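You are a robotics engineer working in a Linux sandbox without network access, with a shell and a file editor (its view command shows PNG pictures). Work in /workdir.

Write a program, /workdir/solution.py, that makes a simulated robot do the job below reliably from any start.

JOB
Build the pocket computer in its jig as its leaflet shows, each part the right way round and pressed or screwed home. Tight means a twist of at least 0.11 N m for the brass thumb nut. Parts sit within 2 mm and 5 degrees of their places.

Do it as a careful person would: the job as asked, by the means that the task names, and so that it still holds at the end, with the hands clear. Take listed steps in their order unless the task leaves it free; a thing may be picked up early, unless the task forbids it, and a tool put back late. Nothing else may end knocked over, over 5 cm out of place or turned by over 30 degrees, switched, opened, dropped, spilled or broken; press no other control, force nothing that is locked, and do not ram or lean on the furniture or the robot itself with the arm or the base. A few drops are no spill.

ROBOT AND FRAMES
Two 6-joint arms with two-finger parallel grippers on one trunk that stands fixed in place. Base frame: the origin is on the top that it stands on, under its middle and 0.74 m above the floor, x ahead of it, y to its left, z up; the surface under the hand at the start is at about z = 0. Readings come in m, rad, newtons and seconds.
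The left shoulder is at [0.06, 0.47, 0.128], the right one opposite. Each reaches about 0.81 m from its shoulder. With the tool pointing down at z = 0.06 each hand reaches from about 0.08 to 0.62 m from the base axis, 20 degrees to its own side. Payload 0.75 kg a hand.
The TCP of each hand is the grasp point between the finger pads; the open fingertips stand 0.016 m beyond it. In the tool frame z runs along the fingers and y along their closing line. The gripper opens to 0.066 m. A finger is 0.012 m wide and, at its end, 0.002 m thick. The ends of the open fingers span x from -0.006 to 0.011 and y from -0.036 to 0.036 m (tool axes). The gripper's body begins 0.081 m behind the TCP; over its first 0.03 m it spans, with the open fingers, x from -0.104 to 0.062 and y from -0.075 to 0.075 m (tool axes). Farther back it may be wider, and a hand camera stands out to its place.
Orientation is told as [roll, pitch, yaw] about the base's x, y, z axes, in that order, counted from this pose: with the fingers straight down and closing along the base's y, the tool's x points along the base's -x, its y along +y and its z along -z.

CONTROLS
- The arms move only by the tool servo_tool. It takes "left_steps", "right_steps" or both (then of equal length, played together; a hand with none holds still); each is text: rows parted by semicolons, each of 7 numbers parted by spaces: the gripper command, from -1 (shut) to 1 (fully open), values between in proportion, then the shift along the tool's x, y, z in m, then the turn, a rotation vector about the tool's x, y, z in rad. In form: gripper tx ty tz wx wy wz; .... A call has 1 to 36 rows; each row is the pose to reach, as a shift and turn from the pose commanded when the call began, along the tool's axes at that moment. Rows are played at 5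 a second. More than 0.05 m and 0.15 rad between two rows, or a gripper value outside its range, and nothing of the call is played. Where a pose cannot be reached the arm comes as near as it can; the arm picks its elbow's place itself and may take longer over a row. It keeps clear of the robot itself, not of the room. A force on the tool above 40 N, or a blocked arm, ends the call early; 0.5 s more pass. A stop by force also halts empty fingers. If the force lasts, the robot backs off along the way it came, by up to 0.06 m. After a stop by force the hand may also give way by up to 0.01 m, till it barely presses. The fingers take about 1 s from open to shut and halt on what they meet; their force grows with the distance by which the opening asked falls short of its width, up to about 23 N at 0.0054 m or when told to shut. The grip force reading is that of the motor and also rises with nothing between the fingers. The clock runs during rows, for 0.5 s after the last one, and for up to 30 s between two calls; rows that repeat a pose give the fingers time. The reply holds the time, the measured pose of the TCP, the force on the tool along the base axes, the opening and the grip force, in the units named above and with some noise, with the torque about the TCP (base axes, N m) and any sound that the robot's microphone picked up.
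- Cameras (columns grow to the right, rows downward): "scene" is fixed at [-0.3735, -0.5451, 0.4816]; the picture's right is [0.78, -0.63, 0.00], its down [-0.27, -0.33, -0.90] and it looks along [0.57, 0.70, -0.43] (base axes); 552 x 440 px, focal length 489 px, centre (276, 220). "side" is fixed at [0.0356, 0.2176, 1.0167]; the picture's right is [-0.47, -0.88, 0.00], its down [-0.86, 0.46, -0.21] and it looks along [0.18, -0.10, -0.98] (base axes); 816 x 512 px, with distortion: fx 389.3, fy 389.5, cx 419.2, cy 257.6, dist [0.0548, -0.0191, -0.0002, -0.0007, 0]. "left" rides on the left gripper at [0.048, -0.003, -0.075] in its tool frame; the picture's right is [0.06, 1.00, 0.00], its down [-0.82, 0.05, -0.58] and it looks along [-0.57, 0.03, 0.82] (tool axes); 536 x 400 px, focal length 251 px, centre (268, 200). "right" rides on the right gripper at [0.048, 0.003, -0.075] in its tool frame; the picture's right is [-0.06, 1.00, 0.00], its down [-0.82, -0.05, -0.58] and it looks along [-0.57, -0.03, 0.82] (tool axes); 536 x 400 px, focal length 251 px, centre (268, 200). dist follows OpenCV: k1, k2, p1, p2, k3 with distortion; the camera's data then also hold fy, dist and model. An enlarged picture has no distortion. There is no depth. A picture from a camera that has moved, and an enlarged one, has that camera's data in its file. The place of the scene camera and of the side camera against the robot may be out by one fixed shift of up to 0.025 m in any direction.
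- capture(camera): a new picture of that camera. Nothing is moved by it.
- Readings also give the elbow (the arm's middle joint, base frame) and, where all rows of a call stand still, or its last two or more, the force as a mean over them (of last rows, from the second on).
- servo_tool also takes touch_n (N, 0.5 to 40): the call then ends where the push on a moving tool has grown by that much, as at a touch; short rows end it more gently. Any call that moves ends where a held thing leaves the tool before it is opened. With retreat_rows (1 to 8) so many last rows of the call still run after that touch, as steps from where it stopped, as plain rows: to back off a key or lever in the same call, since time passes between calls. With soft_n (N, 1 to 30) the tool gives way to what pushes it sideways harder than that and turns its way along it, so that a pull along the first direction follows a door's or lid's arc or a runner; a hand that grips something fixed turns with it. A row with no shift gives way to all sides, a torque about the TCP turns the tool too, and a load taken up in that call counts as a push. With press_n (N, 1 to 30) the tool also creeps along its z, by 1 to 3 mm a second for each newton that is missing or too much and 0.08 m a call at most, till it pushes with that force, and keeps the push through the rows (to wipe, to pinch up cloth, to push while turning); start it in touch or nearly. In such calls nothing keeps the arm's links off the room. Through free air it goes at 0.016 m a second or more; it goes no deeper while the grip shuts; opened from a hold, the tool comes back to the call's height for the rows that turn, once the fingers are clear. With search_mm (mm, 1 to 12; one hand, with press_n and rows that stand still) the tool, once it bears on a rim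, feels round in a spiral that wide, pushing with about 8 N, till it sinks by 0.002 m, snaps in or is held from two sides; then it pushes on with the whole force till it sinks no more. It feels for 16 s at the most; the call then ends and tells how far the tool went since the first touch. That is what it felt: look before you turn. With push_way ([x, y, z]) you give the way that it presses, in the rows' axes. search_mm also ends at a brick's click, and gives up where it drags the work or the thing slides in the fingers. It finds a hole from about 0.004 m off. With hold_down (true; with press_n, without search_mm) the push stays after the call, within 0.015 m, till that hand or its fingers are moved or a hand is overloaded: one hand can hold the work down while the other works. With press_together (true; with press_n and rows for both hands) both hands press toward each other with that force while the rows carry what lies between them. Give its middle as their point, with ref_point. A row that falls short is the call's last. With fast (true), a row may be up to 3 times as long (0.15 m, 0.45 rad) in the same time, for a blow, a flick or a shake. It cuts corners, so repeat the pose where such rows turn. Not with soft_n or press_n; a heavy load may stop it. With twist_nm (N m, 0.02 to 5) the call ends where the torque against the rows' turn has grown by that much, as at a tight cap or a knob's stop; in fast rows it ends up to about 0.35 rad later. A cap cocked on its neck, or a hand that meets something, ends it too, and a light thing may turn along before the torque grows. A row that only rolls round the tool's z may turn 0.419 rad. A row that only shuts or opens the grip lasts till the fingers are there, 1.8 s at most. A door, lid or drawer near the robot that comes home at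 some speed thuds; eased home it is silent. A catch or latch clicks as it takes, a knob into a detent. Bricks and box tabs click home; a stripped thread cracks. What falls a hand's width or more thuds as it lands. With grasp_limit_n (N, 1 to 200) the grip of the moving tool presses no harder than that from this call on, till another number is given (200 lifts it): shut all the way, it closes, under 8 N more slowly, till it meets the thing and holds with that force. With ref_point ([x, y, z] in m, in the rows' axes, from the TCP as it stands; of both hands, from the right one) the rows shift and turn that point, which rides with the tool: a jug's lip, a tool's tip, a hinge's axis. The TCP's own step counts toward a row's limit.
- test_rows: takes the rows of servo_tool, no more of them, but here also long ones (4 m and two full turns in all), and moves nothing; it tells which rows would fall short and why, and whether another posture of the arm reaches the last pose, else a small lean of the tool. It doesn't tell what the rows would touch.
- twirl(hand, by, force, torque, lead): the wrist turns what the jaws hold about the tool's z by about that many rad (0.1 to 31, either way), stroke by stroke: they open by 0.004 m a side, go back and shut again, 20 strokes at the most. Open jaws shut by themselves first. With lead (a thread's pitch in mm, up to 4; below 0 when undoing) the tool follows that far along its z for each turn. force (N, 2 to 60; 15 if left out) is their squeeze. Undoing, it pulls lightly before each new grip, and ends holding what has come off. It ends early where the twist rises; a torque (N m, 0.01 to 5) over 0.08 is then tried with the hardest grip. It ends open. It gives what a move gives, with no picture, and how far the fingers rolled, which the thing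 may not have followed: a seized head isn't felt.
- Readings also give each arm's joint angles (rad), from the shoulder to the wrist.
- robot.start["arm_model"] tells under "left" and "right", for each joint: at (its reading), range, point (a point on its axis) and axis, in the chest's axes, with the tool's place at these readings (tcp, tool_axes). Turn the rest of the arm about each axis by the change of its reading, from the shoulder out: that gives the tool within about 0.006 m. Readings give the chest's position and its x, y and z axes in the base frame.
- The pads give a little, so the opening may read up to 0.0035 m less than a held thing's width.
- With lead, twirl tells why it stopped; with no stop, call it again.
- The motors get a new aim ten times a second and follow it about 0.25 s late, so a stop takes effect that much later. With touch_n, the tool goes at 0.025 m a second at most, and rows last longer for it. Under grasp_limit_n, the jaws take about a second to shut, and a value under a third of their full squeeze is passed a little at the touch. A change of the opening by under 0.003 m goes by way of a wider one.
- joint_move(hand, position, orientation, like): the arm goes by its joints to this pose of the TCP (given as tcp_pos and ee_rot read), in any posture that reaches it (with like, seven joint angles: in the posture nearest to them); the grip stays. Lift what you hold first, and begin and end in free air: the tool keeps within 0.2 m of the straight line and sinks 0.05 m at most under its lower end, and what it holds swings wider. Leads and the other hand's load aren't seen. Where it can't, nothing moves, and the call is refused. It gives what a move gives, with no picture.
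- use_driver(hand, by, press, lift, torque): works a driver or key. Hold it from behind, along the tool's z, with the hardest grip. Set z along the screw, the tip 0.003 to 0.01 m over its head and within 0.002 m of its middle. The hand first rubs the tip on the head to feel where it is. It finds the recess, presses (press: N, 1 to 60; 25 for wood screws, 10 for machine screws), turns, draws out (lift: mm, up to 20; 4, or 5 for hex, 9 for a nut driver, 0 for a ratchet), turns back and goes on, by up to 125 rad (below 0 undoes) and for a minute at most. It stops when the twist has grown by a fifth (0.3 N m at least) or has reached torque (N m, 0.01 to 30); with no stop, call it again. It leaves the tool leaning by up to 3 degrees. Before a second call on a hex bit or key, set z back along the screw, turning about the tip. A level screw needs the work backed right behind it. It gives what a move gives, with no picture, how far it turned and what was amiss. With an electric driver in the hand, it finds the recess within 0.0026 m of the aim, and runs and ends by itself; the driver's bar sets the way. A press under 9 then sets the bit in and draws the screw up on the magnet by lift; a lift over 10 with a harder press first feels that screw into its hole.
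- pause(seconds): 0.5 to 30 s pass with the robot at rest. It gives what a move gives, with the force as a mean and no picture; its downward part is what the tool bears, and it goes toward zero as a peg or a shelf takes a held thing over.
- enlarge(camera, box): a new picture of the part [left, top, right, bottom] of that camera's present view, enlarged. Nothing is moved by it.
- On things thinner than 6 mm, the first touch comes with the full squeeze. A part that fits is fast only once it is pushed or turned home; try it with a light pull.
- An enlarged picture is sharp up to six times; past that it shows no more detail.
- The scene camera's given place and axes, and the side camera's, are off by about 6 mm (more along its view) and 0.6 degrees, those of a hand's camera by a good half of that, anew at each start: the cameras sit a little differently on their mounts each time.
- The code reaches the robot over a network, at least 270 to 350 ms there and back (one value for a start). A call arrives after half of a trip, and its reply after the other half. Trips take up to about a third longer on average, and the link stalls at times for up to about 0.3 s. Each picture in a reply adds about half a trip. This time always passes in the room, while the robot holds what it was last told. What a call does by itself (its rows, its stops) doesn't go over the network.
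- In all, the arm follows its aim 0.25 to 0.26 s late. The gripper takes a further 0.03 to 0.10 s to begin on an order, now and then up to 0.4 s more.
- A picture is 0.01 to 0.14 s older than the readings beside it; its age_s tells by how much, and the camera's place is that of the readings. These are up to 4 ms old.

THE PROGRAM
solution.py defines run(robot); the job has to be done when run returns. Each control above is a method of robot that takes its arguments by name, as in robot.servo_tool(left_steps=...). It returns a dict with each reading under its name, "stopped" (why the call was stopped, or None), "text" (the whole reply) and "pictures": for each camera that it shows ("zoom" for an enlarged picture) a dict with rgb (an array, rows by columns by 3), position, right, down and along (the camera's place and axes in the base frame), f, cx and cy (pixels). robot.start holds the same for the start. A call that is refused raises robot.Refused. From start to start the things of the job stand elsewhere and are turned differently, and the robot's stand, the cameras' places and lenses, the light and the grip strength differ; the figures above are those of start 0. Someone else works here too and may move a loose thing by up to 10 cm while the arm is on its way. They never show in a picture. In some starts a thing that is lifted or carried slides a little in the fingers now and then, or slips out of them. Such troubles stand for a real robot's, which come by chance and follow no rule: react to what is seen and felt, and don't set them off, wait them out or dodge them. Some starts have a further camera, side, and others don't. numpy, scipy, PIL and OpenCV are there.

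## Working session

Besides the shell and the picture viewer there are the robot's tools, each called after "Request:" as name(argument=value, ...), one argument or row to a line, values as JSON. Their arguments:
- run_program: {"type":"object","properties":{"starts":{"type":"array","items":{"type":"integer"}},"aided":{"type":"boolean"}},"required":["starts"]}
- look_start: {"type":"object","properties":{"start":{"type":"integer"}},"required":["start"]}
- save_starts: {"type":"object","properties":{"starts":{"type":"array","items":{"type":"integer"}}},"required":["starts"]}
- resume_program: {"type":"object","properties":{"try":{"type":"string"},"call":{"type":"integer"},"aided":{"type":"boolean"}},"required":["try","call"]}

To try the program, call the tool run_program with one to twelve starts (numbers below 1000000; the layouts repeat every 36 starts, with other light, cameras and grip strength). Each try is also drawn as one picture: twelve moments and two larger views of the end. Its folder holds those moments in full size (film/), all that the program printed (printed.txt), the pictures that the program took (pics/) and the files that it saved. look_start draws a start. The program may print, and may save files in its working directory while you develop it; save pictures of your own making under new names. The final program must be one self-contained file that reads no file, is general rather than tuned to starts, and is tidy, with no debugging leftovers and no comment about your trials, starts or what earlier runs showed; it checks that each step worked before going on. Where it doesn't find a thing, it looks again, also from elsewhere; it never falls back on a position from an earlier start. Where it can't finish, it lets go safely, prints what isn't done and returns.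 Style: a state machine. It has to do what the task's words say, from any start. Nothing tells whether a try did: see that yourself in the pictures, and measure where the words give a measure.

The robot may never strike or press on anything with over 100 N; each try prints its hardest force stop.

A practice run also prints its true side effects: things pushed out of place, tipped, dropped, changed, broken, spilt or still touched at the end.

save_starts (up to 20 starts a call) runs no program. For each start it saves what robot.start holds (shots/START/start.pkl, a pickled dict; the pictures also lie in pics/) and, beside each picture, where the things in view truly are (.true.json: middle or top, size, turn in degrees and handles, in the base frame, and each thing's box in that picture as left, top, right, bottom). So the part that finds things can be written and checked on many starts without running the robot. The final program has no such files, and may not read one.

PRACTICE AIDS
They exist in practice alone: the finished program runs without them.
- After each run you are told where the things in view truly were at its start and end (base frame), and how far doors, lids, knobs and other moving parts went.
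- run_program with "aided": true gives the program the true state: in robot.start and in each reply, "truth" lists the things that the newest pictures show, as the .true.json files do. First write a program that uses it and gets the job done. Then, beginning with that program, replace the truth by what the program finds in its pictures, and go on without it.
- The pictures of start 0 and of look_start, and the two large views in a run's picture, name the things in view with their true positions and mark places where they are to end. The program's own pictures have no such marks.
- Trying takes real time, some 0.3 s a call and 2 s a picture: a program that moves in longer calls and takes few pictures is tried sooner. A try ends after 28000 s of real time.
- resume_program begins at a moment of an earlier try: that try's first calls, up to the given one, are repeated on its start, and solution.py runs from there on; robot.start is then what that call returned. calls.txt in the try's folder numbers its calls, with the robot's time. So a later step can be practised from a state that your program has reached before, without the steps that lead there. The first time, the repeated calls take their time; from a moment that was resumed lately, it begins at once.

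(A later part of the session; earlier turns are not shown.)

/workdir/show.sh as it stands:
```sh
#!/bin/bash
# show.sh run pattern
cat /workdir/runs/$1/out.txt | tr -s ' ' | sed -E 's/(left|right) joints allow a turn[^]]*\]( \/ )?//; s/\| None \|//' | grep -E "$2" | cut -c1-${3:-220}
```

Request:
run_program(
  starts=[1029,1023,1040,2033,2035,2036,2038,2039,2040,2042],
  aided=true,
)

```text
start 1029: the program ran to its end; ended at 1720 s after 966 calls; force stops 0; side effects: none; picture: runs/028_start1029/film.png
truly, at the start (base frame, m): main board middle [0.084, -0.309, 0.005], turned 160.0 degrees; round speaker middle [0.227, -0.149, 0.006], turned -162.0 degrees; middle frame middle [0.148, 0.271, 0.012], turned -40.0 degrees; processor module middle [0.537, -0.225, 0.004], turned 69.0 degrees; copper heat sink middle [0.279, 0.126, 0.005], turned -8.0 degrees; lithium cell middle [0.432, -0.065, 0.009], turned 157.0 degrees; lithium cell middle [0.122, 0.004, 0.009], turned 87.0 degrees; brass thumb nut middle [0.303, -0.115, 0.006], turned -47.0 degrees; brass thumb nut middle [0.139, -0.229, 0.006], turned -57.0 degrees; screen unit middle [0.385, 0.291, 0.006], turned -129.0 degrees; keyboard unit middle [0.371, -0.248, 0.006], turned -81.0 degrees; back shell middle [0.245, 0.0, 0.023], turned -90.0 degrees; pocket computer leaflet middle [0.578, 0.039, 0.133], turned -89.0 degrees; black banana plug middle [0.305, -0.483, 0.006], turned -1.0 degrees; yellow banana plug middle [0.241, -0.458, 0.006], turned -1.0 degrees; red banana plug middle [0.175, -0.438, 0.006], turned -1.0 degrees
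truly, at the end (base frame, m): main board middle [0.275, 0.0, 0.018], turned -90.0 degrees; round speaker middle [0.272, -0.031, 0.021], turned 107.0 degrees; middle frame middle [0.245, 0.0, 0.02], turned -90.0 degrees; processor module middle [0.272, 0.028, 0.019], turned -90.0 degrees; copper heat sink middle [0.272, 0.028, 0.026], turned 90.0 degrees; lithium cell middle [0.212, -0.028, 0.02], turned -90.0 degrees; lithium cell middle [0.212, 0.028, 0.021], turned -90.0 degrees; brass thumb nut middle [0.245, -0.048, 0.037], turned 134.0 degrees; brass thumb nut middle [0.245, 0.062, 0.037], turned 168.0 degrees; screen unit middle [0.281, 0.0, 0.034], turned -90.0 degrees; keyboard unit middle [0.209, 0.0, 0.034], turned -90.0 degrees; yellow banana plug middle [0.241, -0.458, 0.006], turned -1.0 degrees; red banana plug middle [0.175, -0.438, 0.006], turned -1.0 degrees; black banana plug middle [0.305, -0.483, 0.006], turned -1.0 degrees; scorched board middle [0.25, 0.605, 0.008], turned -97.0 degrees; green banana plug middle [0.274, -0.628, 0.006], turned -1.0 degrees
All parts are built in.

start 1023: the program ran to its end; ended at 1644 s after 960 calls; force stops 0; side effects: none; picture: runs/028_start1023/film.png
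truly, at the start (base frame, m): main board middle [0.082, -0.275, 0.005], turned -119.0 degrees; round speaker middle [0.186, -0.358, 0.006], turned 158.0 degrees; middle frame middle [0.14, 0.269, 0.012], turned -24.0 degrees; processor module middle [0.205, -0.192, 0.004], turned 42.0 degrees; copper heat sink middle [0.322, -0.306, 0.005], turned 29.0 degrees; lithium cell middle [0.128, -0.035, 0.009], turned 149.0 degrees; lithium cell middle [0.367, -0.104, 0.011], turned 114.0 degrees; brass thumb nut middle [0.448, -0.144, 0.006], turned 52.0 degrees; brass thumb nut middle [0.193, -0.311, 0.006], turned -20.0 degrees; screen unit middle [0.396, 0.189, 0.006], turned -98.0 degrees; keyboard unit middle [0.44, -0.335, 0.006], turned 179.0 degrees; black banana plug middle [0.305, -0.483, 0.006], turned -1.0 degrees; yellow banana plug middle [0.241, -0.458, 0.006], turned -1.0 degrees; scorched board middle [0.25, 0.605, 0.008], turned -97.0 degrees; red banana plug middle [0.175, -0.438, 0.006], turned -1.0 degrees; dock leaflet middle [0.449, 0.745, 0.133], turned -90.0 degrees
truly, at the end (base frame, m): main board middle [0.275, 0.001, 0.018], turned -90.0 degrees; round speaker middle [0.272, -0.03, 0.021], turned 128.0 degrees; middle frame middle [0.244, 0.001, 0.02], turned -90.0 degrees; processor module middle [0.272, 0.029, 0.019], turned -90.0 degrees; copper heat sink middle [0.272, 0.029, 0.026], turned -90.0 degrees; lithium cell middle [0.212, -0.028, 0.02], turned -90.0 degrees; lithium cell middle [0.212, 0.028, 0.02], turned -90.0 degrees; brass thumb nut middle [0.245, 0.062, 0.037], turned 89.0 degrees; brass thumb nut middle [0.245, -0.048, 0.037], turned 155.0 degrees; screen unit middle [0.281, 0.001, 0.034], turned -90.0 degrees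; keyboard unit middle [0.208, 0.001, 0.034], turned -90.0 degrees; yellow banana plug middle [0.241, -0.458, 0.006], turned -1.0 degrees; red banana plug middle [0.175, -0.438, 0.006], turned -1.0 degrees; black banana plug middle [0.305, -0.483, 0.006], turned -1.0 degrees; scorched board middle [0.25, 0.605, 0.008], turned -97.0 degrees; green banana plug middle [0.274, -0.628, 0.006], turned -1.0 degrees
All parts are built in.

start 1040: the program ran to its end; ended at 1593 s after 842 calls; force stops 0; side effects: none; picture: runs/028_start1040/film.png
truly, at the start (base frame, m): main board middle [0.101, -0.154, 0.005], turned -65.0 degrees; round speaker middle [0.273, -0.27, 0.006], turned 158.0 degrees; middle frame middle [0.155, 0.218, 0.012], turned -41.0 degrees; processor module middle [0.099, -0.36, 0.004], turned 122.0 degrees; copper heat sink middle [0.143, -0.035, 0.005], turned 118.0 degrees; lithium cell middle [0.462, 0.086, 0.009], turned 101.0 degrees; lithium cell middle [0.354, -0.08, 0.011], turned -171.0 degrees; brass thumb nut middle [0.216, -0.35, 0.006], turned -43.0 degrees; brass thumb nut middle [0.32, -0.223, 0.006], turned -48.0 degrees; screen unit middle [0.344, 0.205, 0.006], turned 96.0 degrees; keyboard unit middle [0.451, -0.263, 0.006], turned -136.0 degrees; back shell middle [0.245, 0.0, 0.023], turned -90.0 degrees; pocket computer leaflet middle [0.577, 0.052, 0.133], turned -92.0 degrees; yellow banana plug middle [0.241, -0.458, 0.006], turned -1.0 degrees; red banana plug middle [0.175, -0.438, 0.006], turned -1.0 degrees; black banana plug middle [0.305, -0.483, 0.006], turned -1.0 degrees
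truly, at the end (base frame, m): main board middle [0.274, 0.001, 0.018], turned -90.0 degrees; round speaker middle [0.271, -0.029, 0.021], turned 68.0 degrees; middle frame middle [0.245, 0.0, 0.02], turned -90.0 degrees; processor module middle [0.271, 0.029, 0.019], turned -90.0 degrees; copper heat sink middle [0.271, 0.029, 0.026], turned 0.0 degrees; lithium cell middle [0.212, 0.028, 0.021], turned -90.0 degrees; lithium cell middle [0.212, -0.028, 0.021], turned -90.0 degrees; brass thumb nut middle [0.245, -0.048, 0.037], turned -162.0 degrees; brass thumb nut middle [0.245, 0.062, 0.037], turned 121.0 degrees; screen unit middle [0.281, 0.0, 0.034], turned -90.0 degrees; keyboard unit middle [0.209, 0.0, 0.034], turned -90.0 degrees; yellow banana plug middle [0.241, -0.458, 0.006], turned -1.0 degrees; red banana plug middle [0.175, -0.438, 0.006], turned -1.0 degrees; black banana plug middle [0.305, -0.483, 0.006], turned -1.0 degrees; scorched board middle [0.25, 0.605, 0.008], turned -97.0 degrees; green banana plug middle [0.274, -0.628, 0.006], turned -1.0 degrees
All parts are built in.

start 2033: the program ran to its end; ended at 1365 s after 766 calls; force stops 0; side effects: none; picture: runs/028_start2033/film.png
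truly, at the start (base frame, m): main board middle [0.002, -0.146, 0.005], turned -59.0 degrees; round speaker middle [0.17, -0.285, 0.006], turned 16.0 degrees; middle frame middle [0.115, 0.27, 0.012], turned -134.0 degrees; processor module middle [0.112, -0.203, 0.004], turned -42.0 degrees; copper heat sink middle [0.176, -0.135, 0.005], turned 29.0 degrees; lithium cell middle [0.373, -0.05, 0.013], turned -76.0 degrees; lithium cell middle [0.289, 0.186, 0.009], turned -131.0 degrees; brass thumb nut middle [0.299, -0.363, 0.006], turned 22.0 degrees; brass thumb nut middle [0.182, -0.198, 0.006], turned 62.0 degrees; screen unit middle [0.384, 0.213, 0.006], turned -92.0 degrees; keyboard unit middle [0.381, -0.19, 0.006], turned -91.0 degrees; back shell middle [0.245, 0.0, 0.023], turned -90.0 degrees; pocket computer leaflet middle [0.562, 0.058, 0.133], turned -90.0 degrees; yellow banana plug middle [0.241, -0.458, 0.006], turned -1.0 degrees; red banana plug middle [0.175, -0.438, 0.006], turned -1.0 degrees; black banana plug middle [0.305, -0.483, 0.006], turned -1.0 degrees
truly, at the end (base frame, m): main board middle [0.276, 0.0, 0.018], turned -90.0 degrees; round speaker middle [0.273, -0.03, 0.021], turned -75.0 degrees; middle frame middle [0.245, 0.0, 0.02], turned -90.0 degrees; processor module middle [0.272, 0.028, 0.019], turned -89.0 degrees; copper heat sink middle [0.272, 0.028, 0.026], turned -90.0 degrees; lithium cell middle [0.212, -0.028, 0.021], turned -90.0 degrees; lithium cell middle [0.212, 0.028, 0.021], turned -90.0 degrees; brass thumb nut middle [0.245, -0.048, 0.037], turned -98.0 degrees; brass thumb nut middle [0.245, 0.062, 0.037], turned -89.0 degrees; screen unit middle [0.282, 0.0, 0.034], turned -90.0 degrees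; keyboard unit middle [0.209, 0.0, 0.034], turned -90.0 degrees; yellow banana plug middle [0.241, -0.458, 0.006], turned -1.0 degrees; red banana plug middle [0.175, -0.438, 0.006], turned -1.0 degrees; black banana plug middle [0.305, -0.483, 0.006], turned -1.0 degrees; scorched board middle [0.25, 0.605, 0.008], turned -97.0 degrees; green banana plug middle [0.274, -0.628, 0.006], turned -1.0 degrees
All parts are built in.

start 2035: the program ran to its end; ended at 1716 s after 1031 calls; force stops 0; side effects: none; picture: runs/028_start2035/film.png
truly, at the start (base frame, m): main board middle [0.185, -0.183, 0.005], turned -30.0 degrees; round speaker middle [0.14, -0.27, 0.006], turned -40.0 degrees; middle frame middle [0.205, 0.302, 0.012], turned 75.0 degrees; processor module middle [0.109, 0.111, 0.004], turned -55.0 degrees; copper heat sink middle [0.003, -0.221, 0.005], turned -47.0 degrees; lithium cell middle [0.431, 0.046, 0.009], turned 153.0 degrees; lithium cell middle [0.436, -0.031, 0.009], turned -90.0 degrees; brass thumb nut middle [0.274, -0.242, 0.006], turned 126.0 degrees; brass thumb nut middle [0.449, -0.219, 0.006], turned 152.0 degrees; screen unit middle [0.396, 0.242, 0.006], turned 97.0 degrees; keyboard unit middle [0.367, -0.207, 0.006], turned -86.0 degrees; back shell middle [0.245, 0.0, 0.023], turned -90.0 degrees; black banana plug middle [0.305, -0.483, 0.006], turned -1.0 degrees; yellow banana plug middle [0.241, -0.458, 0.006], turned -1.0 degrees; pocket computer leaflet middle [0.582, -0.028, 0.133], turned -92.0 degrees; red banana plug middle [0.175, -0.438, 0.006], turned -1.0 degrees
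truly, at the end (base frame, m): main board middle [0.275, 0.0, 0.018], turned -90.0 degrees; round speaker middle [0.272, -0.03, 0.021], turned -131.0 degrees; middle frame middle [0.244, 0.0, 0.02], turned -90.0 degrees; processor module middle [0.272, 0.028, 0.019], turned -90.0 degrees; copper heat sink middle [0.272, 0.028, 0.026], turned 180.0 degrees; lithium cell middle [0.212, -0.028, 0.021], turned -90.0 degrees; lithium cell middle [0.212, 0.028, 0.02], turned -90.0 degrees; brass thumb nut middle [0.245, -0.048, 0.037], turned 1.0 degrees; brass thumb nut middle [0.245, 0.062, 0.037], turned -131.0 degrees; screen unit middle [0.28, 0.0, 0.034], turned -90.0 degrees; keyboard unit middle [0.208, 0.0, 0.034], turned -90.0 degrees; yellow banana plug middle [0.241, -0.458, 0.006], turned -1.0 degrees; red banana plug middle [0.175, -0.438, 0.006], turned -1.0 degrees; black banana plug middle [0.305, -0.483, 0.006], turned -1.0 degrees; scorched board middle [0.25, 0.605, 0.008], turned -97.0 degrees; green banana plug middle [0.274, -0.628, 0.006], turned -1.0 degrees
All parts are built in.
Not sure: a brass thumb nut slips in the fingers before a twist of 0.11 N m is felt.

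start 2036: the program ran to its end; ended at 1374 s after 755 calls; force stops 0; side effects: none; picture: runs/028_start2036/film.png
truly, at the start (base frame, m): main board middle [0.136, -0.165, 0.005], turned -14.0 degrees; round speaker middle [0.134, -0.285, 0.006], turned -32.0 degrees; middle frame middle [0.143, 0.239, 0.012], turned 140.0 degrees; processor module middle [0.309, 0.119, 0.004], turned 138.0 degrees; copper heat sink middle [0.231, -0.212, 0.005], turned -158.0 degrees; lithium cell middle [0.437, -0.07, 0.009], turned -140.0 degrees; lithium cell middle [0.385, -0.242, 0.009], turned -111.0 degrees; brass thumb nut middle [0.227, -0.303, 0.006], turned -100.0 degrees; brass thumb nut middle [0.179, -0.274, 0.006], turned -46.0 degrees; screen unit middle [0.376, 0.253, 0.006], turned -83.0 degrees; keyboard unit middle [0.297, -0.205, 0.006], turned -90.0 degrees; back shell middle [0.245, 0.0, 0.023], turned -90.0 degrees; yellow banana plug middle [0.241, -0.458, 0.006], turned -1.0 degrees; black banana plug middle [0.305, -0.483, 0.006], turned -1.0 degrees; pocket computer leaflet middle [0.562, -0.067, 0.133], turned -87.0 degrees; red banana plug middle [0.175, -0.438, 0.006], turned -1.0 degrees
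truly, at the end (base frame, m): main board middle [0.275, 0.0, 0.018], turned -90.0 degrees; round speaker middle [0.272, -0.03, 0.021], turned -123.0 degrees; middle frame middle [0.245, 0.0, 0.02], turned -90.0 degrees; processor module middle [0.271, 0.028, 0.019], turned -90.0 degrees; copper heat sink middle [0.271, 0.028, 0.026], turned 90.0 degrees; lithium cell middle [0.212, -0.028, 0.021], turned -90.0 degrees; lithium cell middle [0.212, 0.028, 0.02], turned -90.0 degrees; brass thumb nut middle [0.245, -0.048, 0.037], turned 171.0 degrees; brass thumb nut middle [0.245, 0.062, 0.037], turned -167.0 degrees; screen unit middle [0.282, 0.0, 0.034], turned -90.0 degrees; keyboard unit middle [0.209, 0.0, 0.034], turned -90.0 degrees; yellow banana plug middle [0.241, -0.458, 0.006], turned -1.0 degrees; red banana plug middle [0.175, -0.438, 0.006], turned -1.0 degrees; black banana plug middle [0.305, -0.483, 0.006], turned -1.0 degrees; scorched board middle [0.25, 0.605, 0.008], turned -97.0 degrees; green banana plug middle [0.274, -0.628, 0.006], turned -1.0 degrees
All parts are built in.

start 2038: the program ran to its end; ended at 1390 s after 739 calls; force stops 0; side effects: none; picture: runs/028_start2038/film.png
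truly, at the start (base frame, m): main board middle [0.298, -0.155, 0.005], turned 4.0 degrees; round speaker middle [0.118, -0.105, 0.006], turned 17.0 degrees; middle frame middle [0.214, 0.241, 0.012], turned 18.0 degrees; processor module middle [0.496, -0.237, 0.004], turned 136.0 degrees; copper heat sink middle [0.049, -0.102, 0.005], turned -161.0 degrees; lithium cell middle [0.234, -0.255, 0.009], turned -1.0 degrees; lithium cell middle [0.402, -0.179, 0.009], turned 99.0 degrees; brass thumb nut middle [0.101, -0.238, 0.006], turned -37.0 degrees; brass thumb nut middle [0.196, -0.145, 0.006], turned -124.0 degrees; screen unit middle [0.386, 0.203, 0.006], turned 99.0 degrees; keyboard unit middle [0.388, -0.362, 0.006], turned 6.0 degrees; back shell middle [0.245, 0.0, 0.023], turned -90.0 degrees; pocket computer leaflet middle [0.565, 0.081, 0.133], turned -86.0 degrees; black banana plug middle [0.305, -0.483, 0.006], turned -1.0 degrees; yellow banana plug middle [0.241, -0.458, 0.006], turned -1.0 degrees; red banana plug middle [0.175, -0.438, 0.006], turned -1.0 degrees
truly, at the end (base frame, m): main board middle [0.275, 0.0, 0.018], turned -90.0 degrees; round speaker middle [0.272, -0.03, 0.021], turned -74.0 degrees; middle frame middle [0.245, 0.0, 0.02], turned -90.0 degrees; processor module middle [0.272, 0.028, 0.019], turned -90.0 degrees; copper heat sink middle [0.272, 0.028, 0.026], turned -180.0 degrees; lithium cell middle [0.212, -0.027, 0.02], turned -90.0 degrees; lithium cell middle [0.212, 0.029, 0.02], turned -90.0 degrees; brass thumb nut middle [0.245, -0.047, 0.037], turned 148.0 degrees; brass thumb nut middle [0.245, 0.063, 0.037], turned 125.0 degrees; screen unit middle [0.281, 0.0, 0.034], turned -90.0 degrees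; keyboard unit middle [0.208, 0.0, 0.034], turned -90.0 degrees; yellow banana plug middle [0.241, -0.458, 0.006], turned -1.0 degrees; red banana plug middle [0.175, -0.438, 0.006], turned -1.0 degrees; black banana plug middle [0.305, -0.483, 0.006], turned -1.0 degrees; scorched board middle [0.25, 0.605, 0.008], turned -97.0 degrees; green banana plug middle [0.274, -0.628, 0.006], turned -1.0 degrees
All parts are built in.

start 2039: the program ran to its end; ended at 1363 s after 778 calls; force stops 0; side effects: none; picture: runs/028_start2039/film.png
truly, at the start (base frame, m): main board middle [0.123, -0.188, 0.005], turned -19.0 degrees; round speaker middle [0.098, -0.102, 0.006], turned 80.0 degrees; middle frame middle [0.167, 0.211, 0.012], turned 139.0 degrees; processor module middle [0.1, -0.274, 0.004], turned 34.0 degrees; copper heat sink middle [0.273, -0.303, 0.005], turned 57.0 degrees; lithium cell middle [0.134, 0.013, 0.009], turned 105.0 degrees; lithium cell middle [0.375, -0.04, 0.013], turned -90.0 degrees; brass thumb nut middle [0.425, -0.098, 0.006], turned 16.0 degrees; brass thumb nut middle [0.176, -0.331, 0.006], turned -86.0 degrees; screen unit middle [0.38, 0.201, 0.006], turned 83.0 degrees; keyboard unit middle [0.372, -0.201, 0.006], turned -158.0 degrees; back shell middle [0.245, 0.0, 0.023], turned -90.0 degrees; yellow banana plug middle [0.241, -0.458, 0.006], turned -1.0 degrees; red banana plug middle [0.175, -0.438, 0.006], turned -1.0 degrees; black banana plug middle [0.305, -0.483, 0.006], turned -1.0 degrees; pocket computer leaflet middle [0.583, -0.035, 0.133], turned -90.0 degrees
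truly, at the end (base frame, m): main board middle [0.275, 0.0, 0.018], turned -90.0 degrees; round speaker middle [0.272, -0.031, 0.021], turned -10.0 degrees; middle frame middle [0.244, -0.001, 0.02], turned -90.0 degrees; processor module middle [0.271, 0.028, 0.019], turned -90.0 degrees; copper heat sink middle [0.271, 0.028, 0.026], turned -90.0 degrees; lithium cell middle [0.212, 0.028, 0.02], turned -90.0 degrees; lithium cell middle [0.212, -0.028, 0.02], turned -89.0 degrees; brass thumb nut middle [0.245, -0.048, 0.037], turned -141.0 degrees; brass thumb nut middle [0.245, 0.062, 0.037], turned 70.0 degrees; screen unit middle [0.28, -0.001, 0.034], turned -90.0 degrees; keyboard unit middle [0.208, -0.001, 0.034], turned -90.0 degrees; yellow banana plug middle [0.241, -0.458, 0.006], turned -1.0 degrees; red banana plug middle [0.175, -0.438, 0.006], turned -1.0 degrees; black banana plug middle [0.305, -0.483, 0.006], turned -1.0 degrees; scorched board middle [0.25, 0.605, 0.008], turned -97.0 degrees; green banana plug middle [0.274, -0.628, 0.006], turned -1.0 degrees
All parts are built in.

start 2040: the program ran to its end; ended at 1554 s after 845 calls; force stops 0; side effects: none; picture: runs/028_start2040/film.png
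truly, at the start (base frame, m): main board middle [0.099, -0.151, 0.005], turned -159.0 degrees; round speaker middle [0.148, -0.29, 0.006], turned -81.0 degrees; middle frame middle [0.15, 0.275, 0.012], turned 96.0 degrees; processor module middle [0.234, -0.312, 0.004], turned 30.0 degrees; copper heat sink middle [0.378, -0.345, 0.005], turned 173.0 degrees; lithium cell middle [0.412, 0.0, 0.011], turned 32.0 degrees; lithium cell middle [0.281, -0.168, 0.009], turned 146.0 degrees; brass thumb nut middle [0.421, -0.08, 0.006], turned 140.0 degrees; brass thumb nut middle [0.294, -0.334, 0.006], turned -4.0 degrees; screen unit middle [0.431, 0.3, 0.006], turned 31.0 degrees; keyboard unit middle [0.388, -0.203, 0.006], turned -112.0 degrees; scorched board middle [0.25, 0.605, 0.008], turned -97.0 degrees; dock leaflet middle [0.449, 0.745, 0.133], turned -90.0 degrees; yellow banana plug middle [0.241, -0.458, 0.006], turned -1.0 degrees; red banana plug middle [0.175, -0.438, 0.006], turned -1.0 degrees; black banana plug middle [0.305, -0.483, 0.006], turned -1.0 degrees
truly, at the end (base frame, m): main board middle [0.275, 0.0, 0.018], turned -90.0 degrees; round speaker middle [0.272, -0.03, 0.021], turned -170.0 degrees; middle frame middle [0.245, 0.0, 0.02], turned -90.0 degrees; processor module middle [0.272, 0.028, 0.019], turned -91.0 degrees; copper heat sink middle [0.272, 0.028, 0.026], turned 0.0 degrees; lithium cell middle [0.212, -0.028, 0.02], turned -90.0 degrees; lithium cell middle [0.212, 0.028, 0.02], turned -90.0 degrees; brass thumb nut middle [0.245, -0.048, 0.037], turned -22.0 degrees; brass thumb nut middle [0.245, 0.062, 0.037], turned -139.0 degrees; screen unit middle [0.282, 0.0, 0.034], turned -90.0 degrees; keyboard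 unit middle [0.209, 0.001, 0.034], turned -90.0 degrees; yellow banana plug middle [0.241, -0.458, 0.006], turned -1.0 degrees; red banana plug middle [0.175, -0.438, 0.006], turned -1.0 degrees; black banana plug middle [0.305, -0.483, 0.006], turned -1.0 degrees; scorched board middle [0.25, 0.605, 0.008], turned -97.0 degrees; green banana plug middle [0.274, -0.628, 0.006], turned -1.0 degrees
All parts are built in.

start 2042: the program ran to its end; ended at 1605 s after 883 calls; force stops 0; side effects: none; picture: runs/028_start2042/film.png
truly, at the start (base frame, m): main board middle [0.195, -0.169, 0.005], turned -160.0 degrees; round speaker middle [0.441, -0.099, 0.006], turned 48.0 degrees; middle frame middle [0.192, 0.247, 0.012], turned 119.0 degrees; processor module middle [0.246, -0.324, 0.004], turned -90.0 degrees; copper heat sink middle [0.147, -0.02, 0.005], turned 90.0 degrees; lithium cell middle [0.368, -0.212, 0.009], turned 79.0 degrees; lithium cell middle [0.329, -0.143, 0.009], turned -104.0 degrees; brass thumb nut middle [0.116, -0.305, 0.006], turned 108.0 degrees; brass thumb nut middle [0.091, -0.07, 0.006], turned 165.0 degrees; screen unit middle [0.379, 0.253, 0.006], turned 105.0 degrees; keyboard unit middle [0.349, -0.339, 0.006], turned 50.0 degrees; back shell middle [0.245, 0.0, 0.023], turned -90.0 degrees; pocket computer leaflet middle [0.585, -0.042, 0.133], turned -90.0 degrees; yellow banana plug middle [0.241, -0.458, 0.006], turned -1.0 degrees; black banana plug middle [0.305, -0.483, 0.006], turned -1.0 degrees; red banana plug middle [0.175, -0.438, 0.006], turned -1.0 degrees
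truly, at the end (base frame, m): main board middle [0.274, 0.001, 0.018], turned -90.0 degrees; round speaker middle [0.272, -0.029, 0.021], turned -82.0 degrees; middle frame middle [0.244, 0.001, 0.02], turned -90.0 degrees; processor module middle [0.271, 0.029, 0.019], turned -90.0 degrees; copper heat sink middle [0.271, 0.029, 0.026], turned 0.0 degrees; lithium cell middle [0.212, 0.028, 0.021], turned -89.0 degrees; lithium cell middle [0.212, -0.028, 0.02], turned -89.0 degrees; brass thumb nut middle [0.245, -0.048, 0.037], turned -104.0 degrees; brass thumb nut middle [0.245, 0.062, 0.037], turned -23.0 degrees; screen unit middle [0.28, 0.001, 0.034], turned -90.0 degrees; keyboard unit middle [0.208, 0.001, 0.034], turned -90.0 degrees; yellow banana plug middle [0.241, -0.458, 0.006], turned -1.0 degrees; red banana plug middle [0.175, -0.438, 0.006], turned -1.0 degrees; black banana plug middle [0.305, -0.483, 0.006], turned -1.0 degrees; scorched board middle [0.25, 0.605, 0.008], turned -97.0 degrees; green banana plug middle [0.274, -0.628, 0.006], turned -1.0 degrees
All parts are built in.
```

```bash
cd /workdir; for r in runs/028_*; do echo == $r; ./show.sh $(basename $r) 'SETBACK|MOVED|HEARD.*(thud|pop|crack)' 190; echo pecks $(grep -c 'PECK' $r/out.txt); done
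```

```text
== runs/028_start1023
pecks 7
== runs/028_start1029
#87 SETBACK stopped in row 3 (right hand): the held thing left the tool; the commanded pose is now the measured one 
#109 SETBACK stopped in row 3 (right hand): the held thing left the tool; the commanded pose is now the measured one 
#132 SETBACK stopped in row 3 (right hand): the held thing left the tool; the commanded pose is now the measured one 
#154 SETBACK stopped in row 3 (right hand): the held thing left the tool; the commanded pose is now the measured one 
#177 SETBACK stopped in row 3 (right hand): the held thing left the tool; the commanded pose is now the measured one 
#206 SETBACK stopped in row 3 (right hand): the held thing left the tool; the commanded pose is now the measured one 
#333 SETBACK stopped in row 19 (left hand): the held thing left the tool; the commanded pose is now the measured one 
#351 SETBACK the copper heat sink is not where it was 
#365 SETBACK the copper heat sink is not where it was 
pecks 0
== runs/028_start1040
#361 MOVED [-1.53 0.01 3.77 0. 0. 0.11] 
pecks 0
== runs/028_start2033
#301 MOVED [ 2.85 0.36 4.16 0. -2.87 -0.15] 
#697 SETBACK the screen unit is not where it was 
pecks 1
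== runs/028_start2035
#968 SETBACK the screen unit does not go into its seat 
pecks 11
== runs/028_start2036
#96 SETBACK the fingers did not close on the processor module 
#122 MOVED [-0.43 1.33 -1.93 2.96 -0.8 -0.18] 
#500 SETBACK the brass thumb nut is not where it was 
pecks 0
== runs/028_start2038
#652 SETBACK stopped in row 7 (left hand): the held thing left the tool; the commanded pose is now the measured one 
#671 SETBACK stopped in row 7 (left hand): the held thing left the tool; the commanded pose is now the measured one 
pecks 1
== runs/028_start2039
#284 SETBACK stopped in row 15 (left hand): the held thing left the tool; the commanded pose is now the measured one 
pecks 1
== runs/028_start2040
#269 MOVED [ 1.72 -0.2 2.57 0. -4.01 -0.07] 
#427 SETBACK stopped in row 2 (left hand): the held thing left the tool; the commanded pose is now the measured one 
pecks 0
== runs/028_start2042
#284 MOVED [-0.08 -0.08 -5.92 -0.27 -0.01 0.04] 
#848 SETBACK stopped in row 13 (right hand): the held thing left the tool; the commanded pose is now the measured one 
pecks 0
```

```bash
cd /workdir; python dev/e4.py '028_*' | cut -c1-330; python dev/e7.py '028_*'
```

```text
== 028_start1023

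  l309 [-151] l309 [-107] l308 [-62] l309 [-17] l308 [33] l308 [84] l308 [139] lX163 [116] H!20/g33/M-0.09 [94] l32 [90] H!24/g33/M-0.15 [89] l31 [89] H!27/g33/M-0.09 [88] l30 [88] l107 [-114]
  l309 [-66] l309 [-20] l308 [32] l308 [85] l308 [159] l309 [-150] l309 [-100] l309 [-170] H!21/g33/M-0.19 [176] l31 [157] H!3/g33/M-0.07 [156] l31 [156] H!2/g33/M-0.07 [155] l31 [155] f309/g33/M0.13
== 028_start1029

  l309 [-106] l309 [-61] l309 [-15] l309 [36] l309 [89] l310 [162] l308 [-149] lX66 [-161] H!22/g32/M-0.19 [179] l31 [169] H!35/g30/M-0.11 [168] f21/g31/M0.21 [168] H!36/g31/M-0.1 [168] f21/g31/M0.21 [167] l101 [-137]
  l309 [-70] l309 [-19] l308 [32] l309 [110] l309 [161] l309 [-153] l308 [-102] lX235 [158] H!9/g31/M-0.06 [144] l31 [137] H!15/g31/M-0.16 [136] l31 [134] H!17/g31/M-0.11 [134] l31 [134] f75/g32/M0.07
== 028_start1040

  l309 [-109] l309 [-58] l309 [-13] l309 [34] l309 [85] l308 [161] l308 [-152] lX176 [144] H!34/g27/M-0.08 [123] f23/g27/M0.16 [122] H!34/g27/M-0.12 [122] f23/g27/M0.2 [122] H!38/g27/M-0.07 [121] f18/g27/M0.17 [121] l119 [-133]
  l309 [-66] l309 [-15] l309 [37] l308 [115] l308 [168] l309 [-138] l308 [-66] l309 [-129] H!34/g27/M-0.14 [-152] f22/g27/M0.2 [-159] H57/g27/M0.2 [-159] H57/g28/M0.18 [-160] H!47/g27/M-0.01 [-161] H57/g27/M0.2 [-162] H!4/g27/M-0.08 [-163] l31 [-163] f166/g27/M-0.05 f2/g27/M0.07
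== 028_start2033

  l309 [29] l308 [81] l309 [134] l309 [-173] l308 [-104] l309 [-53] l308 [-2] lX290 [-61] H!20/g27/M-0.1 [-83] l31 [-87] H!20/g27/M-0.19 [-87] l30 [-89] H!26/g27/M-0.15 [-90] l31 [-89] l133 [-67]
  l308 [-16] l309 [35] l309 [86] l308 [139] l309 [-151] l308 [-100] l309 [-44] lX159 [-71] H!30/g27/M-0.16 [-95] f26/g27/M0.2 [-97] H!31/g27/M-0.16 [-97] f25/g27/M0.12 [-98] H!34/g27/M-0.17 [-98] f23/g26/M0.18 [-98]
== 028_start2035

  l310 [-61] l309 [-10] l308 [75] l308 [126] l309 [-152] l309 [-102] l309 [-46] l308 [-108] H57/g22/M0.15 [-126] H!22/g22/M-0.12 [-130] l31 [-130] H!21/g22/M-0.11 [-130] l32 [-131] H!24/g22/M-0.12 [-131] l31 [-131] l111 [35]
  l309 [83] l309 [157] l309 [-156] l308 [-85] l308 [-24] l309 [26] l309 [77] l309 [157] H57/g22/M0.08 [98] H57/g22/M0.08 [46] H!54/g22/M-0.12 [8] H!15/g22/M-0.12 [3] l30 [3] H57/g22/M0.17 [2] H57/g22/M0.13 [2] H58/g22/M0.12 [1] f155/g22/M-0.02
== 028_start2036

  l310 [-59] l309 [-8] l309 [44] l309 [121] l309 [171] l309 [-138] l309 [-84] lX259 [-141] H!20/g31/M-0.25 [-151] l30 [-159] H!4/g30/M-0.27 [-164] l30 [-166] H!12/g31/M-0.15 [-166] l31 [-167] l99 [-157]
  l308 [-111] l308 [-66] l308 [-16] l309 [23] l309 [70] l308 [122] l309 [-149] lX62 [-161] H!33/g31/M-0.16 [174] f23/g31/M0.14 [174] H!28/g31/M-0.12 [172] l29 [172] H!31/g31/M-0.09 [171] f25/g31/M0.2 [171]
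== 028_start2038

  l309 [-147] l309 [-99] l308 [-49] l309 [3] l309 [78] l309 [124] l309 [171] l308 [160] H!27/g33/M-0.17 [134] l29 [125] H!3/g33/M-0.14 [125] l31 [125] H!4/g33/M-0.12 [125] l31 [125] l77 [-127]
  l309 [-67] l309 [-17] l309 [37] l309 [93] l309 [158] l309 [-152] l309 [-101] l309 [-176] H!28/g34/M-0.16 [168] l29 [150] H!5/g33/M-0.16 [149] l31 [149] H!5/g33/M-0.16 [148] l31 [148] f163/g33/M0.0 l148
== 028_start2039

  l309 [-150] l309 [-99] l309 [-44] l308 [31] l309 [80] l308 [137] l309 [-150] lX308 [99] H!28/g27/M-0.22 [85] l28 [73] H!6/g27/M-0.12 [72] l31 [72] H57/g27/M0.21 [70] H!5/g27/M-0.08 [70] l30 [70] l156 [-115]
  l308 [-61] l308 [-15] l309 [33] l309 [84] l309 [137] l309 [-149] l309 [-97] lX106 [-106] H!27/g27/M-0.09 [-135] l30 [-138] H!29/g27/M-0.12 [-139] f27/g27/M0.17 [-140] H57/g27/M0.17 [-141] H!34/g27/M-0.07 [-141] f22/g28/M0.17 [-141] l146 f35/g27/M0.06
== 028_start2040

  l309 [-13] l309 [38] l308 [90] l309 [168] l309 [-141] l309 [-85] l309 [-13] l309 [-116]
  lX70 [-117] lX156 [-118] lX152 [-119] lX72 [-119] lX160 [-123] lX158 [-123] lX160 [-124] lX157 [-124] H!20/g26/M-0.19 [-130] l31 [-138] H!32/g26/M-0.1 [-139] f25/g26/M0.14 [-139] H!36/g26/M-0.11 [-139] f20/g26/M0.14 [-139] l155 [5]
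  l309 [72] l309 [119] l309 [174] l309 [-133] l309 [-64] l308 [-18] l309 [26] lX96 [1] H!38/g26/M-0.14 [-16] f18/g26/M0.21 [-20] H!44/g26/M-0.15 [-21] H!4/g26/M-0.14 [-22] l31 [-22] l81 f13/g26/M-0.03
== 028_start2042

  l309 [117] l309 [167] l308 [-148] l308 [-93] l309 [-41] l308 [27] l309 [78] l308 [7] H!36/g22/M-0.17 [-13] f20/g22/M0.16 [-16] H57/g22/M0.18 [-17] H57/g22/M0.16 [-18] H57/g22/M0.21 [-19] H57/g22/M0.24 [-19] l309 [-19] l309 [-19] l309 [-19] l309 [-19] lX309 [-19] l309 [-19] l308 [-20] l309 [-20] H57/g22/M0.19 [-20] H57/g22/M0.1
  l308 [29] l309 [83] l309 [139] l309 [-157] l308 [-107] l309 [-53] l309 [1] lX303 [-85] H!26/g22/M-0.18 [-98] l30 [-103] H!33/g22/M-0.16 [-103] f23/g22/M0.15 [-104] H!37/g22/M-0.07 [-104] f19/g22/M0.16 [-104] f164/g22/M0.1 lX93 l100
028_start1023 0 (157.0, 0.048) stall (2201.0, 6.6, True) final 2228.0 yaw 89.0 grip 33.0
028_start1023 1 (-114.0, 0.042) stall (2216.0, 7.1, False) final 2251.0 yaw 155.0 grip 32.9
028_start1029 0 (-147.0, 0.049) stall (2174.0, 7.3, True) final 2205.0 yaw 168.0 grip 31.2
028_start1029 1 (-137.0, 0.042) stall (2225.0, 4.0, True) final 2249.0 yaw 134.0 grip 30.6
028_start1040 0 (-155.0, 0.042) stall (2221.0, 4.0, True) final 2244.0 yaw 121.0 grip 27.2
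028_start1040 1 (-133.0, 0.042) stall (2156.0, 5.5, False) final 2189.0 yaw -162.0 grip 26.6
028_start2033 0 (-27.0, 0.049) stall (2194.0, 5.9, True) final 2222.0 yaw -89.0 grip 26.9
028_start2033 1 (-68.0, 0.042) stall (2163.0, 4.3, True) final 2190.0 yaw -98.0 grip 27.1
028_start2035 0 (-110.0, 0.042) stall (2158.0, 6.4, False) final 2181.0 yaw -131.0 grip 22.1
028_start2035 1 (34.0, 0.042) stall (2397.0, 3.1, False) final 2553.0 yaw 1.0 grip 22.1
028_start2036 0 (-136.0, 0.046) stall (2165.0, 5.7, True) final 2191.0 yaw -167.0 grip 30.9
028_start2036 1 (-157.0, 0.048) stall (2164.0, 6.1, True) final 2192.0 yaw 171.0 grip 30.8
028_start2038 0 (156.0, 0.042) stall (2156.0, 7.7, False) final 2191.0 yaw 125.0 grip 33.0
028_start2038 1 (-125.0, 0.042) stall (2211.0, 6.5, False) final 2247.0 yaw 148.0 grip 33.3
028_start2039 0 (156.0, 0.042) stall (2217.0, 3.6, True) final 2246.0 yaw 70.0 grip 26.7
028_start2039 1 (-114.0, 0.042) stall (2152.0, 6.1, True) final 2187.0 yaw -141.0 grip 26.7
028_start2040 0 (-96.0, 0.048) stall (2188.0, 4.5, True) final 2203.0 yaw -139.0 grip 26.3
028_start2040 1 (5.0, 0.042) stall (2164.0, 5.8, True) final 2187.0 yaw -22.0 grip 26.1
028_start2042 0 (65.0, 0.042) stall (2218.0, 3.0, False) final 2248.0 yaw -23.0 grip 21.9
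028_start2042 1 (-22.0, 0.042) stall (2223.0, 6.0, True) final 2242.0 yaw -104.0 grip 22.2
```

```bash
cd /workdir; ./show.sh 028_start1029 '' 200 | awk -F'[# ]' '$2>=50 && $2<=380' | grep -v -E 'push|misfit' | head -150
```

```text
#52 discover middle frame [0.98 s1.00 n329 l0.96 v0.67 f1.0] [156.3 273.05 -1.82] o001
#52 discover screen unit [0.96 s1.00 n135 l0.92 v0.88 f1.0] [393.31 294.48 -1.44] o002
#52 discover keyboard unit [0.96 s1.00 n203 l0.92 v1.00 f1.0] [ 377.94 -248.52 0.1 ] o003
#52 discover main board [0.74 s0.89 n70 l0.62 v1.00 f1.0] [ 89.99 -304.85 -1.9 ] o004
#52 discover processor module [0.95 s1.00 n48 l0.90 v1.00 f1.0] [ 543.37 -225.4 -0.42] o005
#52 discover lithium cell [0.92 s0.97 n39 l0.87 v1.00 f1.0] [131.95 7.71 -0.24] o006
#52 discover lithium cell [0.81 s0.75 n44 l0.87 v1.00 f1.0] [442.12 -62.13 1.15] o007
#52 discover copper heat sink [0.90 s0.84 n25 l0.96 v1.00 f1.0] [288.03 128.14 -0.12] o008
#52 discover round speaker [0.98 s1.00 n20 l0.95 v1.00 f1.0] [ 233.95 -147.77 -0.07] o009
#52 discover brass thumb nut [0.93 s1.00 n14 l0.87 v1.00 f1.0] [ 144.24 -225.23 -0.08] o010
#52 discover brass thumb nut [0.93 s1.00 n12 l0.86 v1.00 f1.0] [ 309.75 -111.51 0.12] o011
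#52 STATE State.NEXT_PART None 
#52 STATE State.PLAN main board 
#54 plan right 30 9.33 True [ 89.99 -304.85 -1.9 ] [ 132. -100. 0.] 
#54 STATE State.TAKE main board 
#56 follow main board [0.86 s0.90 n309 l0.83 v1.00 f1.0] [ 2.07 0.76 -0.59 0. -0.53 0.26] o012
#58 follow main board [0.85 s0.86 n398 l0.84 v0.88 f1.0] [ 0.36 0.19 -0.61 0.39 0.57 0.01] o013
#63 felt 2.50 4.44 
#64 follow main board [0.61 s0.48 n398 l0.77 v0.75 f1.0] [ 0.18 0.59 -0.18 0.19 0.09 0.49] o014
#64 take miss [-2.66 1.18 -1.18 -0.57 -0.45 1.1 ] 
#70 felt -0.05 4.17 
#71 follow main board [0.69 s0.59 n366 l0.80 v0.74 f1.0] [-0.32 0.24 -0.2 0.2 0.38 -0.71] o015
#71 take miss [-3.48 3.93 -2.21 -0.34 -0.69 0.9 ] 
#77 felt 0.51 4.32 
#78 follow main board [0.64 s0.52 n355 l0.80 v0.75 f1.0] [ 0.1 0.11 -0.2 0.19 0.34 -0.17] o016
#78 take miss [-2.29 3.37 -1.11 -0.17 -0.54 0.83] 
#83 felt 0.49 4.47 
#84 follow main board [0.59 s0.45 n405 l0.78 v0.77 f1.0] [ 0.34 -0.28 -0.19 0.22 0.19 0.36] o017
#84 take miss [-1.54 2.47 -0.77 -0.61 -0.23 1.26] 
#85 closed 49.00 
#86 gripped main board [0.82 s0.82 n361 l0.82 v0.76 f1.0] [-1.43 2.94 -1.99 -0.15 0.1 -0.9 ] o018
#86 STATE State.RELAY main board 
#87 SETBACK stopped in row 3 (right hand): the held thing left the tool; the commanded pose is now the measured one 
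#87 STATE State.RECOVER main board 
#87 truth [('in board', [0.087, -0.309, 0.005], [0.0, 0.009], 157.0, 0)] 
#93 STATE State.FIND main board 
#95 discover main board [0.87 s0.89 n233 l0.84 v1.00 f1.0] [ 93.08 -305.81 -0.87] o019
#95 STATE State.PLAN main board 
#97 plan right 30 8.54 True [ 93.08 -305.81 -0.87] [ 132. -100. 0.] 
#97 STATE State.TAKE main board 
#99 follow main board [0.86 s0.89 n313 l0.83 v1.00 f1.0] [ 2.16 0.62 -0.69 -0.06 -0.46 0.23] o020
#101 follow main board [0.84 s0.84 n394 l0.84 v0.88 f1.0] [ 0.41 0.24 -0.7 0.32 0.62 -0.04] o021
#105 felt 1.99 3.76 
#106 follow main board [0.70 s0.62 n397 l0.78 v0.77 f1.0] [-0.18 0.33 -0.25 0.15 0.24 0.24] o022
#106 take miss [-0.84 0.79 -0.67 -0.21 -0.68 1.2 ] 
#107 closed 49.00 
#108 gripped main board [0.84 s0.88 n383 l0.81 v0.77 f1.0] [-0.03 0.65 -1.58 0.08 -0.1 -0.02] o023
#108 STATE State.RELAY main board 
#109 SETBACK stopped in row 3 (right hand): the held thing left the tool; the commanded pose is now the measured one 
#109 STATE State.RECOVER main board 
#109 truth [('in board', [0.091, -0.307, 0.005], [0.0, 0.009], 155.0, 0)] 
#115 STATE State.FIND main board 
#117 discover main board [0.87 s0.90 n270 l0.84 v1.00 f1.0] [ 96.39 -303.75 -1. ] o024
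#117 STATE State.PLAN main board 
#119 plan right 20 7.30 True [ 96.39 -303.75 -1. ] [ 108. -100. 0.] 
#119 STATE State.TAKE main board 
#121 follow main board [0.84 s0.87 n336 l0.81 v1.00 f1.0] [ 1.52 0.44 -0.54 -0. -0.29 0.15] o025
#123 follow main board [0.82 s0.82 n333 l0.82 v0.73 f1.0] [ 0.44 0.4 -0.48 0.27 0.47 0.01] o026
#128 felt 1.92 3.11 
#129 follow main board [0.69 s0.61 n376 l0.78 v0.63 f1.0] [-0.07 0.46 -0.3 0.19 0.19 0.33] o027
#129 take miss [-1.06 0.94 -0.29 0.1 -0.32 0.79] 
#130 closed 48.90 
#131 gripped main board [0.81 s0.83 n353 l0.79 v0.65 f1.0] [-0.01 0.66 -1.56 -0.3 0.59 0.09] o028
#131 STATE State.RELAY main board 
#132 SETBACK stopped in row 3 (right hand): the held thing left the tool; the commanded pose is now the measured one 
#132 STATE State.RECOVER main board 
#132 truth [('in board', [0.094, -0.304, 0.005], [0.0, 0.009], 155.0, 0)] 
#138 STATE State.FIND main board 
#140 discover main board [0.84 s0.84 n253 l0.85 v1.00 f1.0] [ 99.57 -300.93 -0.74] o029
#140 STATE State.PLAN main board 
#142 plan right 20 6.31 True [ 99.57 -300.93 -0.74] [ 108. -100. 0.] 
#142 STATE State.TAKE main board 
#144 follow main board [0.85 s0.88 n352 l0.83 v1.00 f1.0] [ 1.76 0.45 -0.54 0.04 -0.22 0.05] o030
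#146 follow main board [0.82 s0.82 n336 l0.82 v0.74 f1.0] [ 0.52 0.33 -0.47 0.26 0.41 0.08] o031
#150 felt 2.18 3.41 
#151 follow main board [0.65 s0.57 n383 l0.76 v0.64 f1.0] [-0.23 -0.06 -0.25 0.15 0.11 0.47] o032
#151 take miss [-1.12 0.58 -0.43 -0.32 -0.16 1.02] 
#152 closed 48.90 
#153 gripped main board [0.81 s0.83 n362 l0.79 v0.63 f1.0] [-0.37 0.86 -1.48 -0.57 1. -0.64] o033
#153 STATE State.RELAY main board 
#154 SETBACK stopped in row 3 (right hand): the held thing left the tool; the commanded pose is now the measured one 
#154 STATE State.RECOVER main board 
#154 truth [('in board', [0.097, -0.302, 0.005], [0.0, 0.009], 153.0, 0)] 
#160 STATE State.FIND main board 
#162 discover main board [0.84 s0.83 n239 l0.84 v1.00 f1.0] [ 103.14 -298.39 -0.95] o034
#162 STATE State.PLAN main board 
#164 plan right 20 5.57 True [ 103.14 -298.39 -0.95] [ 108. -100. 0.] 
#164 STATE State.TAKE main board 
#166 follow main board [0.85 s0.88 n351 l0.82 v1.00 f1.0] [ 2.13 0.6 -0.63 0.04 -0.37 0.08] o035
#168 follow main board [0.84 s0.85 n333 l0.83 v0.73 f1.0] [ 0.17 0.37 -0.46 0.19 0.45 0.05] o036
#173 felt 1.90 3.11 
#174 follow main board [0.67 s0.58 n378 l0.78 v0.62 f1.0] [ 0.04 0.57 -0.29 0.18 0.33 0.05] o037
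#174 take miss [-2.14 1.7 -1.07 -0.29 -0.61 0.77] 
#175 closed 48.90 
#176 gripped main board [0.81 s0.82 n371 l0.79 v0.63 f1.0] [-0.16 1.31 -1.63 -0.18 0.22 0.5 ] o038
#176 STATE State.RELAY main board 
#177 SETBACK stopped in row 3 (right hand): the held thing left the tool; the commanded pose is now the measured one 
#177 STATE State.RECOVER main board 
#177 truth [('in board', [0.1, -0.301, 0.005], [0.0, 0.009], 151.0, 0)] 
#183 STATE State.FIND main board 
#185 discover main board [0.82 s0.81 n241 l0.83 v1.00 f1.0] [ 106.04 -297.29 -1.11] o039
#185 STATE State.PLAN main board 
#187 plan right 10 5.39 True [ 106.04 -297.29 -1.11] [ 108. -100. 0.] 
#187 STATE State.TAKE main board 
#189 follow main board [0.83 s0.84 n291 l0.83 v0.78 f1.0] [ 1.48 0.58 -0.32 0.02 0.31 -0.03] o040
#191 follow main board [0.84 s0.87 n365 l0.81 v0.59 f1.0] [ 0.23 0.33 -0.46 -0.05 -0.21 0.12] o041
#196 felt 1.48 1.90 
#197 follow main board [0.85 s0.83 n406 l0.86 v0.50 f1.0] [ 0.28 0.05 -0.61 0.1 0.61 -0.04] o042
#197 take miss [-0.55 2.03 -1. 0.12 -0.71 0.64] 
#202 felt 1.49 2.48 
#203 follow main board [0.73 s0.64 n394 l0.83 v0.48 f1.0] [-0.59 0.39 -0.47 0.04 0.67 -0.36] o043
#203 take miss [-1.63 1.76 -1.02 -0.59 -1.09 0.07] 
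#204 closed 48.90 
#205 gripped main board [0.82 s0.81 n388 l0.83 v0.50 f1.0] [-0.22 1.52 -1.61 0.58 -0.73 0.43] o044
#205 STATE State.RELAY main board 
#206 SETBACK stopped in row 3 (right hand): the held thing left the tool; the commanded pose is now the measured one 
#206 STATE State.RECOVER main board 
#206 truth [('in board', [0.103, -0.298, 0.005], [0.0, 0.009], 151.0, 0)] 
#212 STATE State.FIND main board 
#214 discover main board [0.84 s0.83 n251 l0.85 v1.00 f1.0] [ 108.49 -294.49 -0.83] o045
#214 STATE State.PLAN main board 
#214 plan right 10 4.39 False [ 108.49 -294.49 -0.83] [281.43 1.97 12.9 ] 
#216 jig [0.00 s0.97 n473 l0.00 v0.00 f0.0] [ 0.23 -0.27 -0.06 0.17 0.29 0.1 ] o046
#216 base back shell [0.00 s0.95 n318 l0.00 v0.00 f0.0] [ 0.03 -0.02 0. -0. 0. -0.02] o047
#216 STATE State.TAKE main board 
#219 follow main board [0.84 s0.85 n318 l0.82 v1.00 f1.0] [ 1.34 0.55 -0.42 -0.13 0.31 0.04] o048
#221 follow main board [0.83 s0.85 n470 l0.81 v0.97 f1.0] [ 0.38 0.21 -0.79 -0.14 -0.26 0.09] o049
#226 felt 1.43 1.50 
#227 follow main board [0.83 s0.85 n516 l0.81 v0.90 f1.0] [ 0.25 0.11 -0.84 0.05 0.24 -0.04] o050
#227 take miss [-1.32 1.28 -1.02 -0.05 -0.4 0.49] 
#228 closed 49.10 
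#229 gripped main board [0.82 s0.85 n533 l0.80 v0.90 f1.0] [-0.14 1.2 -0.41 -0.09 -0.18 -0.06] o051
#229 STATE State.INSERT main board 
#231 held main board [0.83 s0.87 n539 l0.80 v0.90 f1.0] [0.83 s0.87 n536 l0.80 v0.90 f1.0] [-0.01 -0.03 -0.08 0.09 -0.08 -0.04] o052
#234 held main board [0.81 s0.88 n532 l0.75 v0.90 f1.0] [0.81 s0.88 n532 l0.75 v0.90 f1.0] [ 0.06 -0.02 -0.04 0.08 0.11 0.03] o053
#234 jig [0.00 s0.99 n303 l0.00 v0.00 f0.0] [ 0.14 0.05 -0.15 0.04 -0.01 0.03] o054
#234 truth [('in board', [0.275, 0.0, 0.066], [0.061, 0.071], -90.0, 0)] 
#236 held main board [0.82 s0.90 n528 l0.75 v0.90 f1.0] [0.82 s0.90 n539 l0.74 v0.90 f1.0] [ 0.05 -0.02 0.08 0.01 -0.15 0.02] o055
#236 jig [0.00 s0.98 n475 l0.00 v0.00 f0.0] [-0.11 -0.19 -0.19 0. 0.03 0.05] o056
#236 truth [('in board', [0.275, 0.0, 0.031], [0.026, 0.035], -90.0, 0)] 
#238 held main board [0.81 s0.89 n531 l0.74 v0.90 f1.0] [0.81 s0.89 n536 l0.74 v0.90 f1.0] [ 0.05 -0.01 0.07 0.05 -0.14 0.02] o057
#238 jig [0.00 s0.97 n484 l0.00 v0.00 f0.0] [-0.16 -0.1 -0.05 -0. 0.03 0.07] o058
#238 truth [('in board', [0.276, 0.001, 0.029], [0.024, 0.034], -90.0, 0)] 
#240 held main board [0.82 s0.89 n535 l0.75 v0.90 f1.0] [0.82 s0.89 n536 l0.75 v0.90 f1.0] [ 0.05 -0.01 0.08 -0.01 -0.17 0.02] o059
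#240 jig [0.00 s0.97 n487 l0.00 v0.00 f0.0] [-0.26 -0.15 -0.18 0. 0.04 0.07] o060
#240 truth [('in board', [0.275, 0.0, 0.029], [0.024, 0.033], -90.0, 0)] 
#249 held main board [0.81 s0.88 n534 l0.75 v0.89 f1.0] [0.81 s0.88 n532 l0.75 v0.89 f1.0] [ 0.02 -0.01 0.15 0.08 0.33 -0.02] o061
#249 jig [0.00 s0.95 n478 l0.00 v0.00 f0.0] [ 0.11 -0.55 -0.07 -0.04 0.12 0.13] o062
#249 truth [('in board', [0.275, -0.001, 0.018], [0.013, 0.022], -90.0, 0)] 
#253 STATE State.PRESS main board 
```

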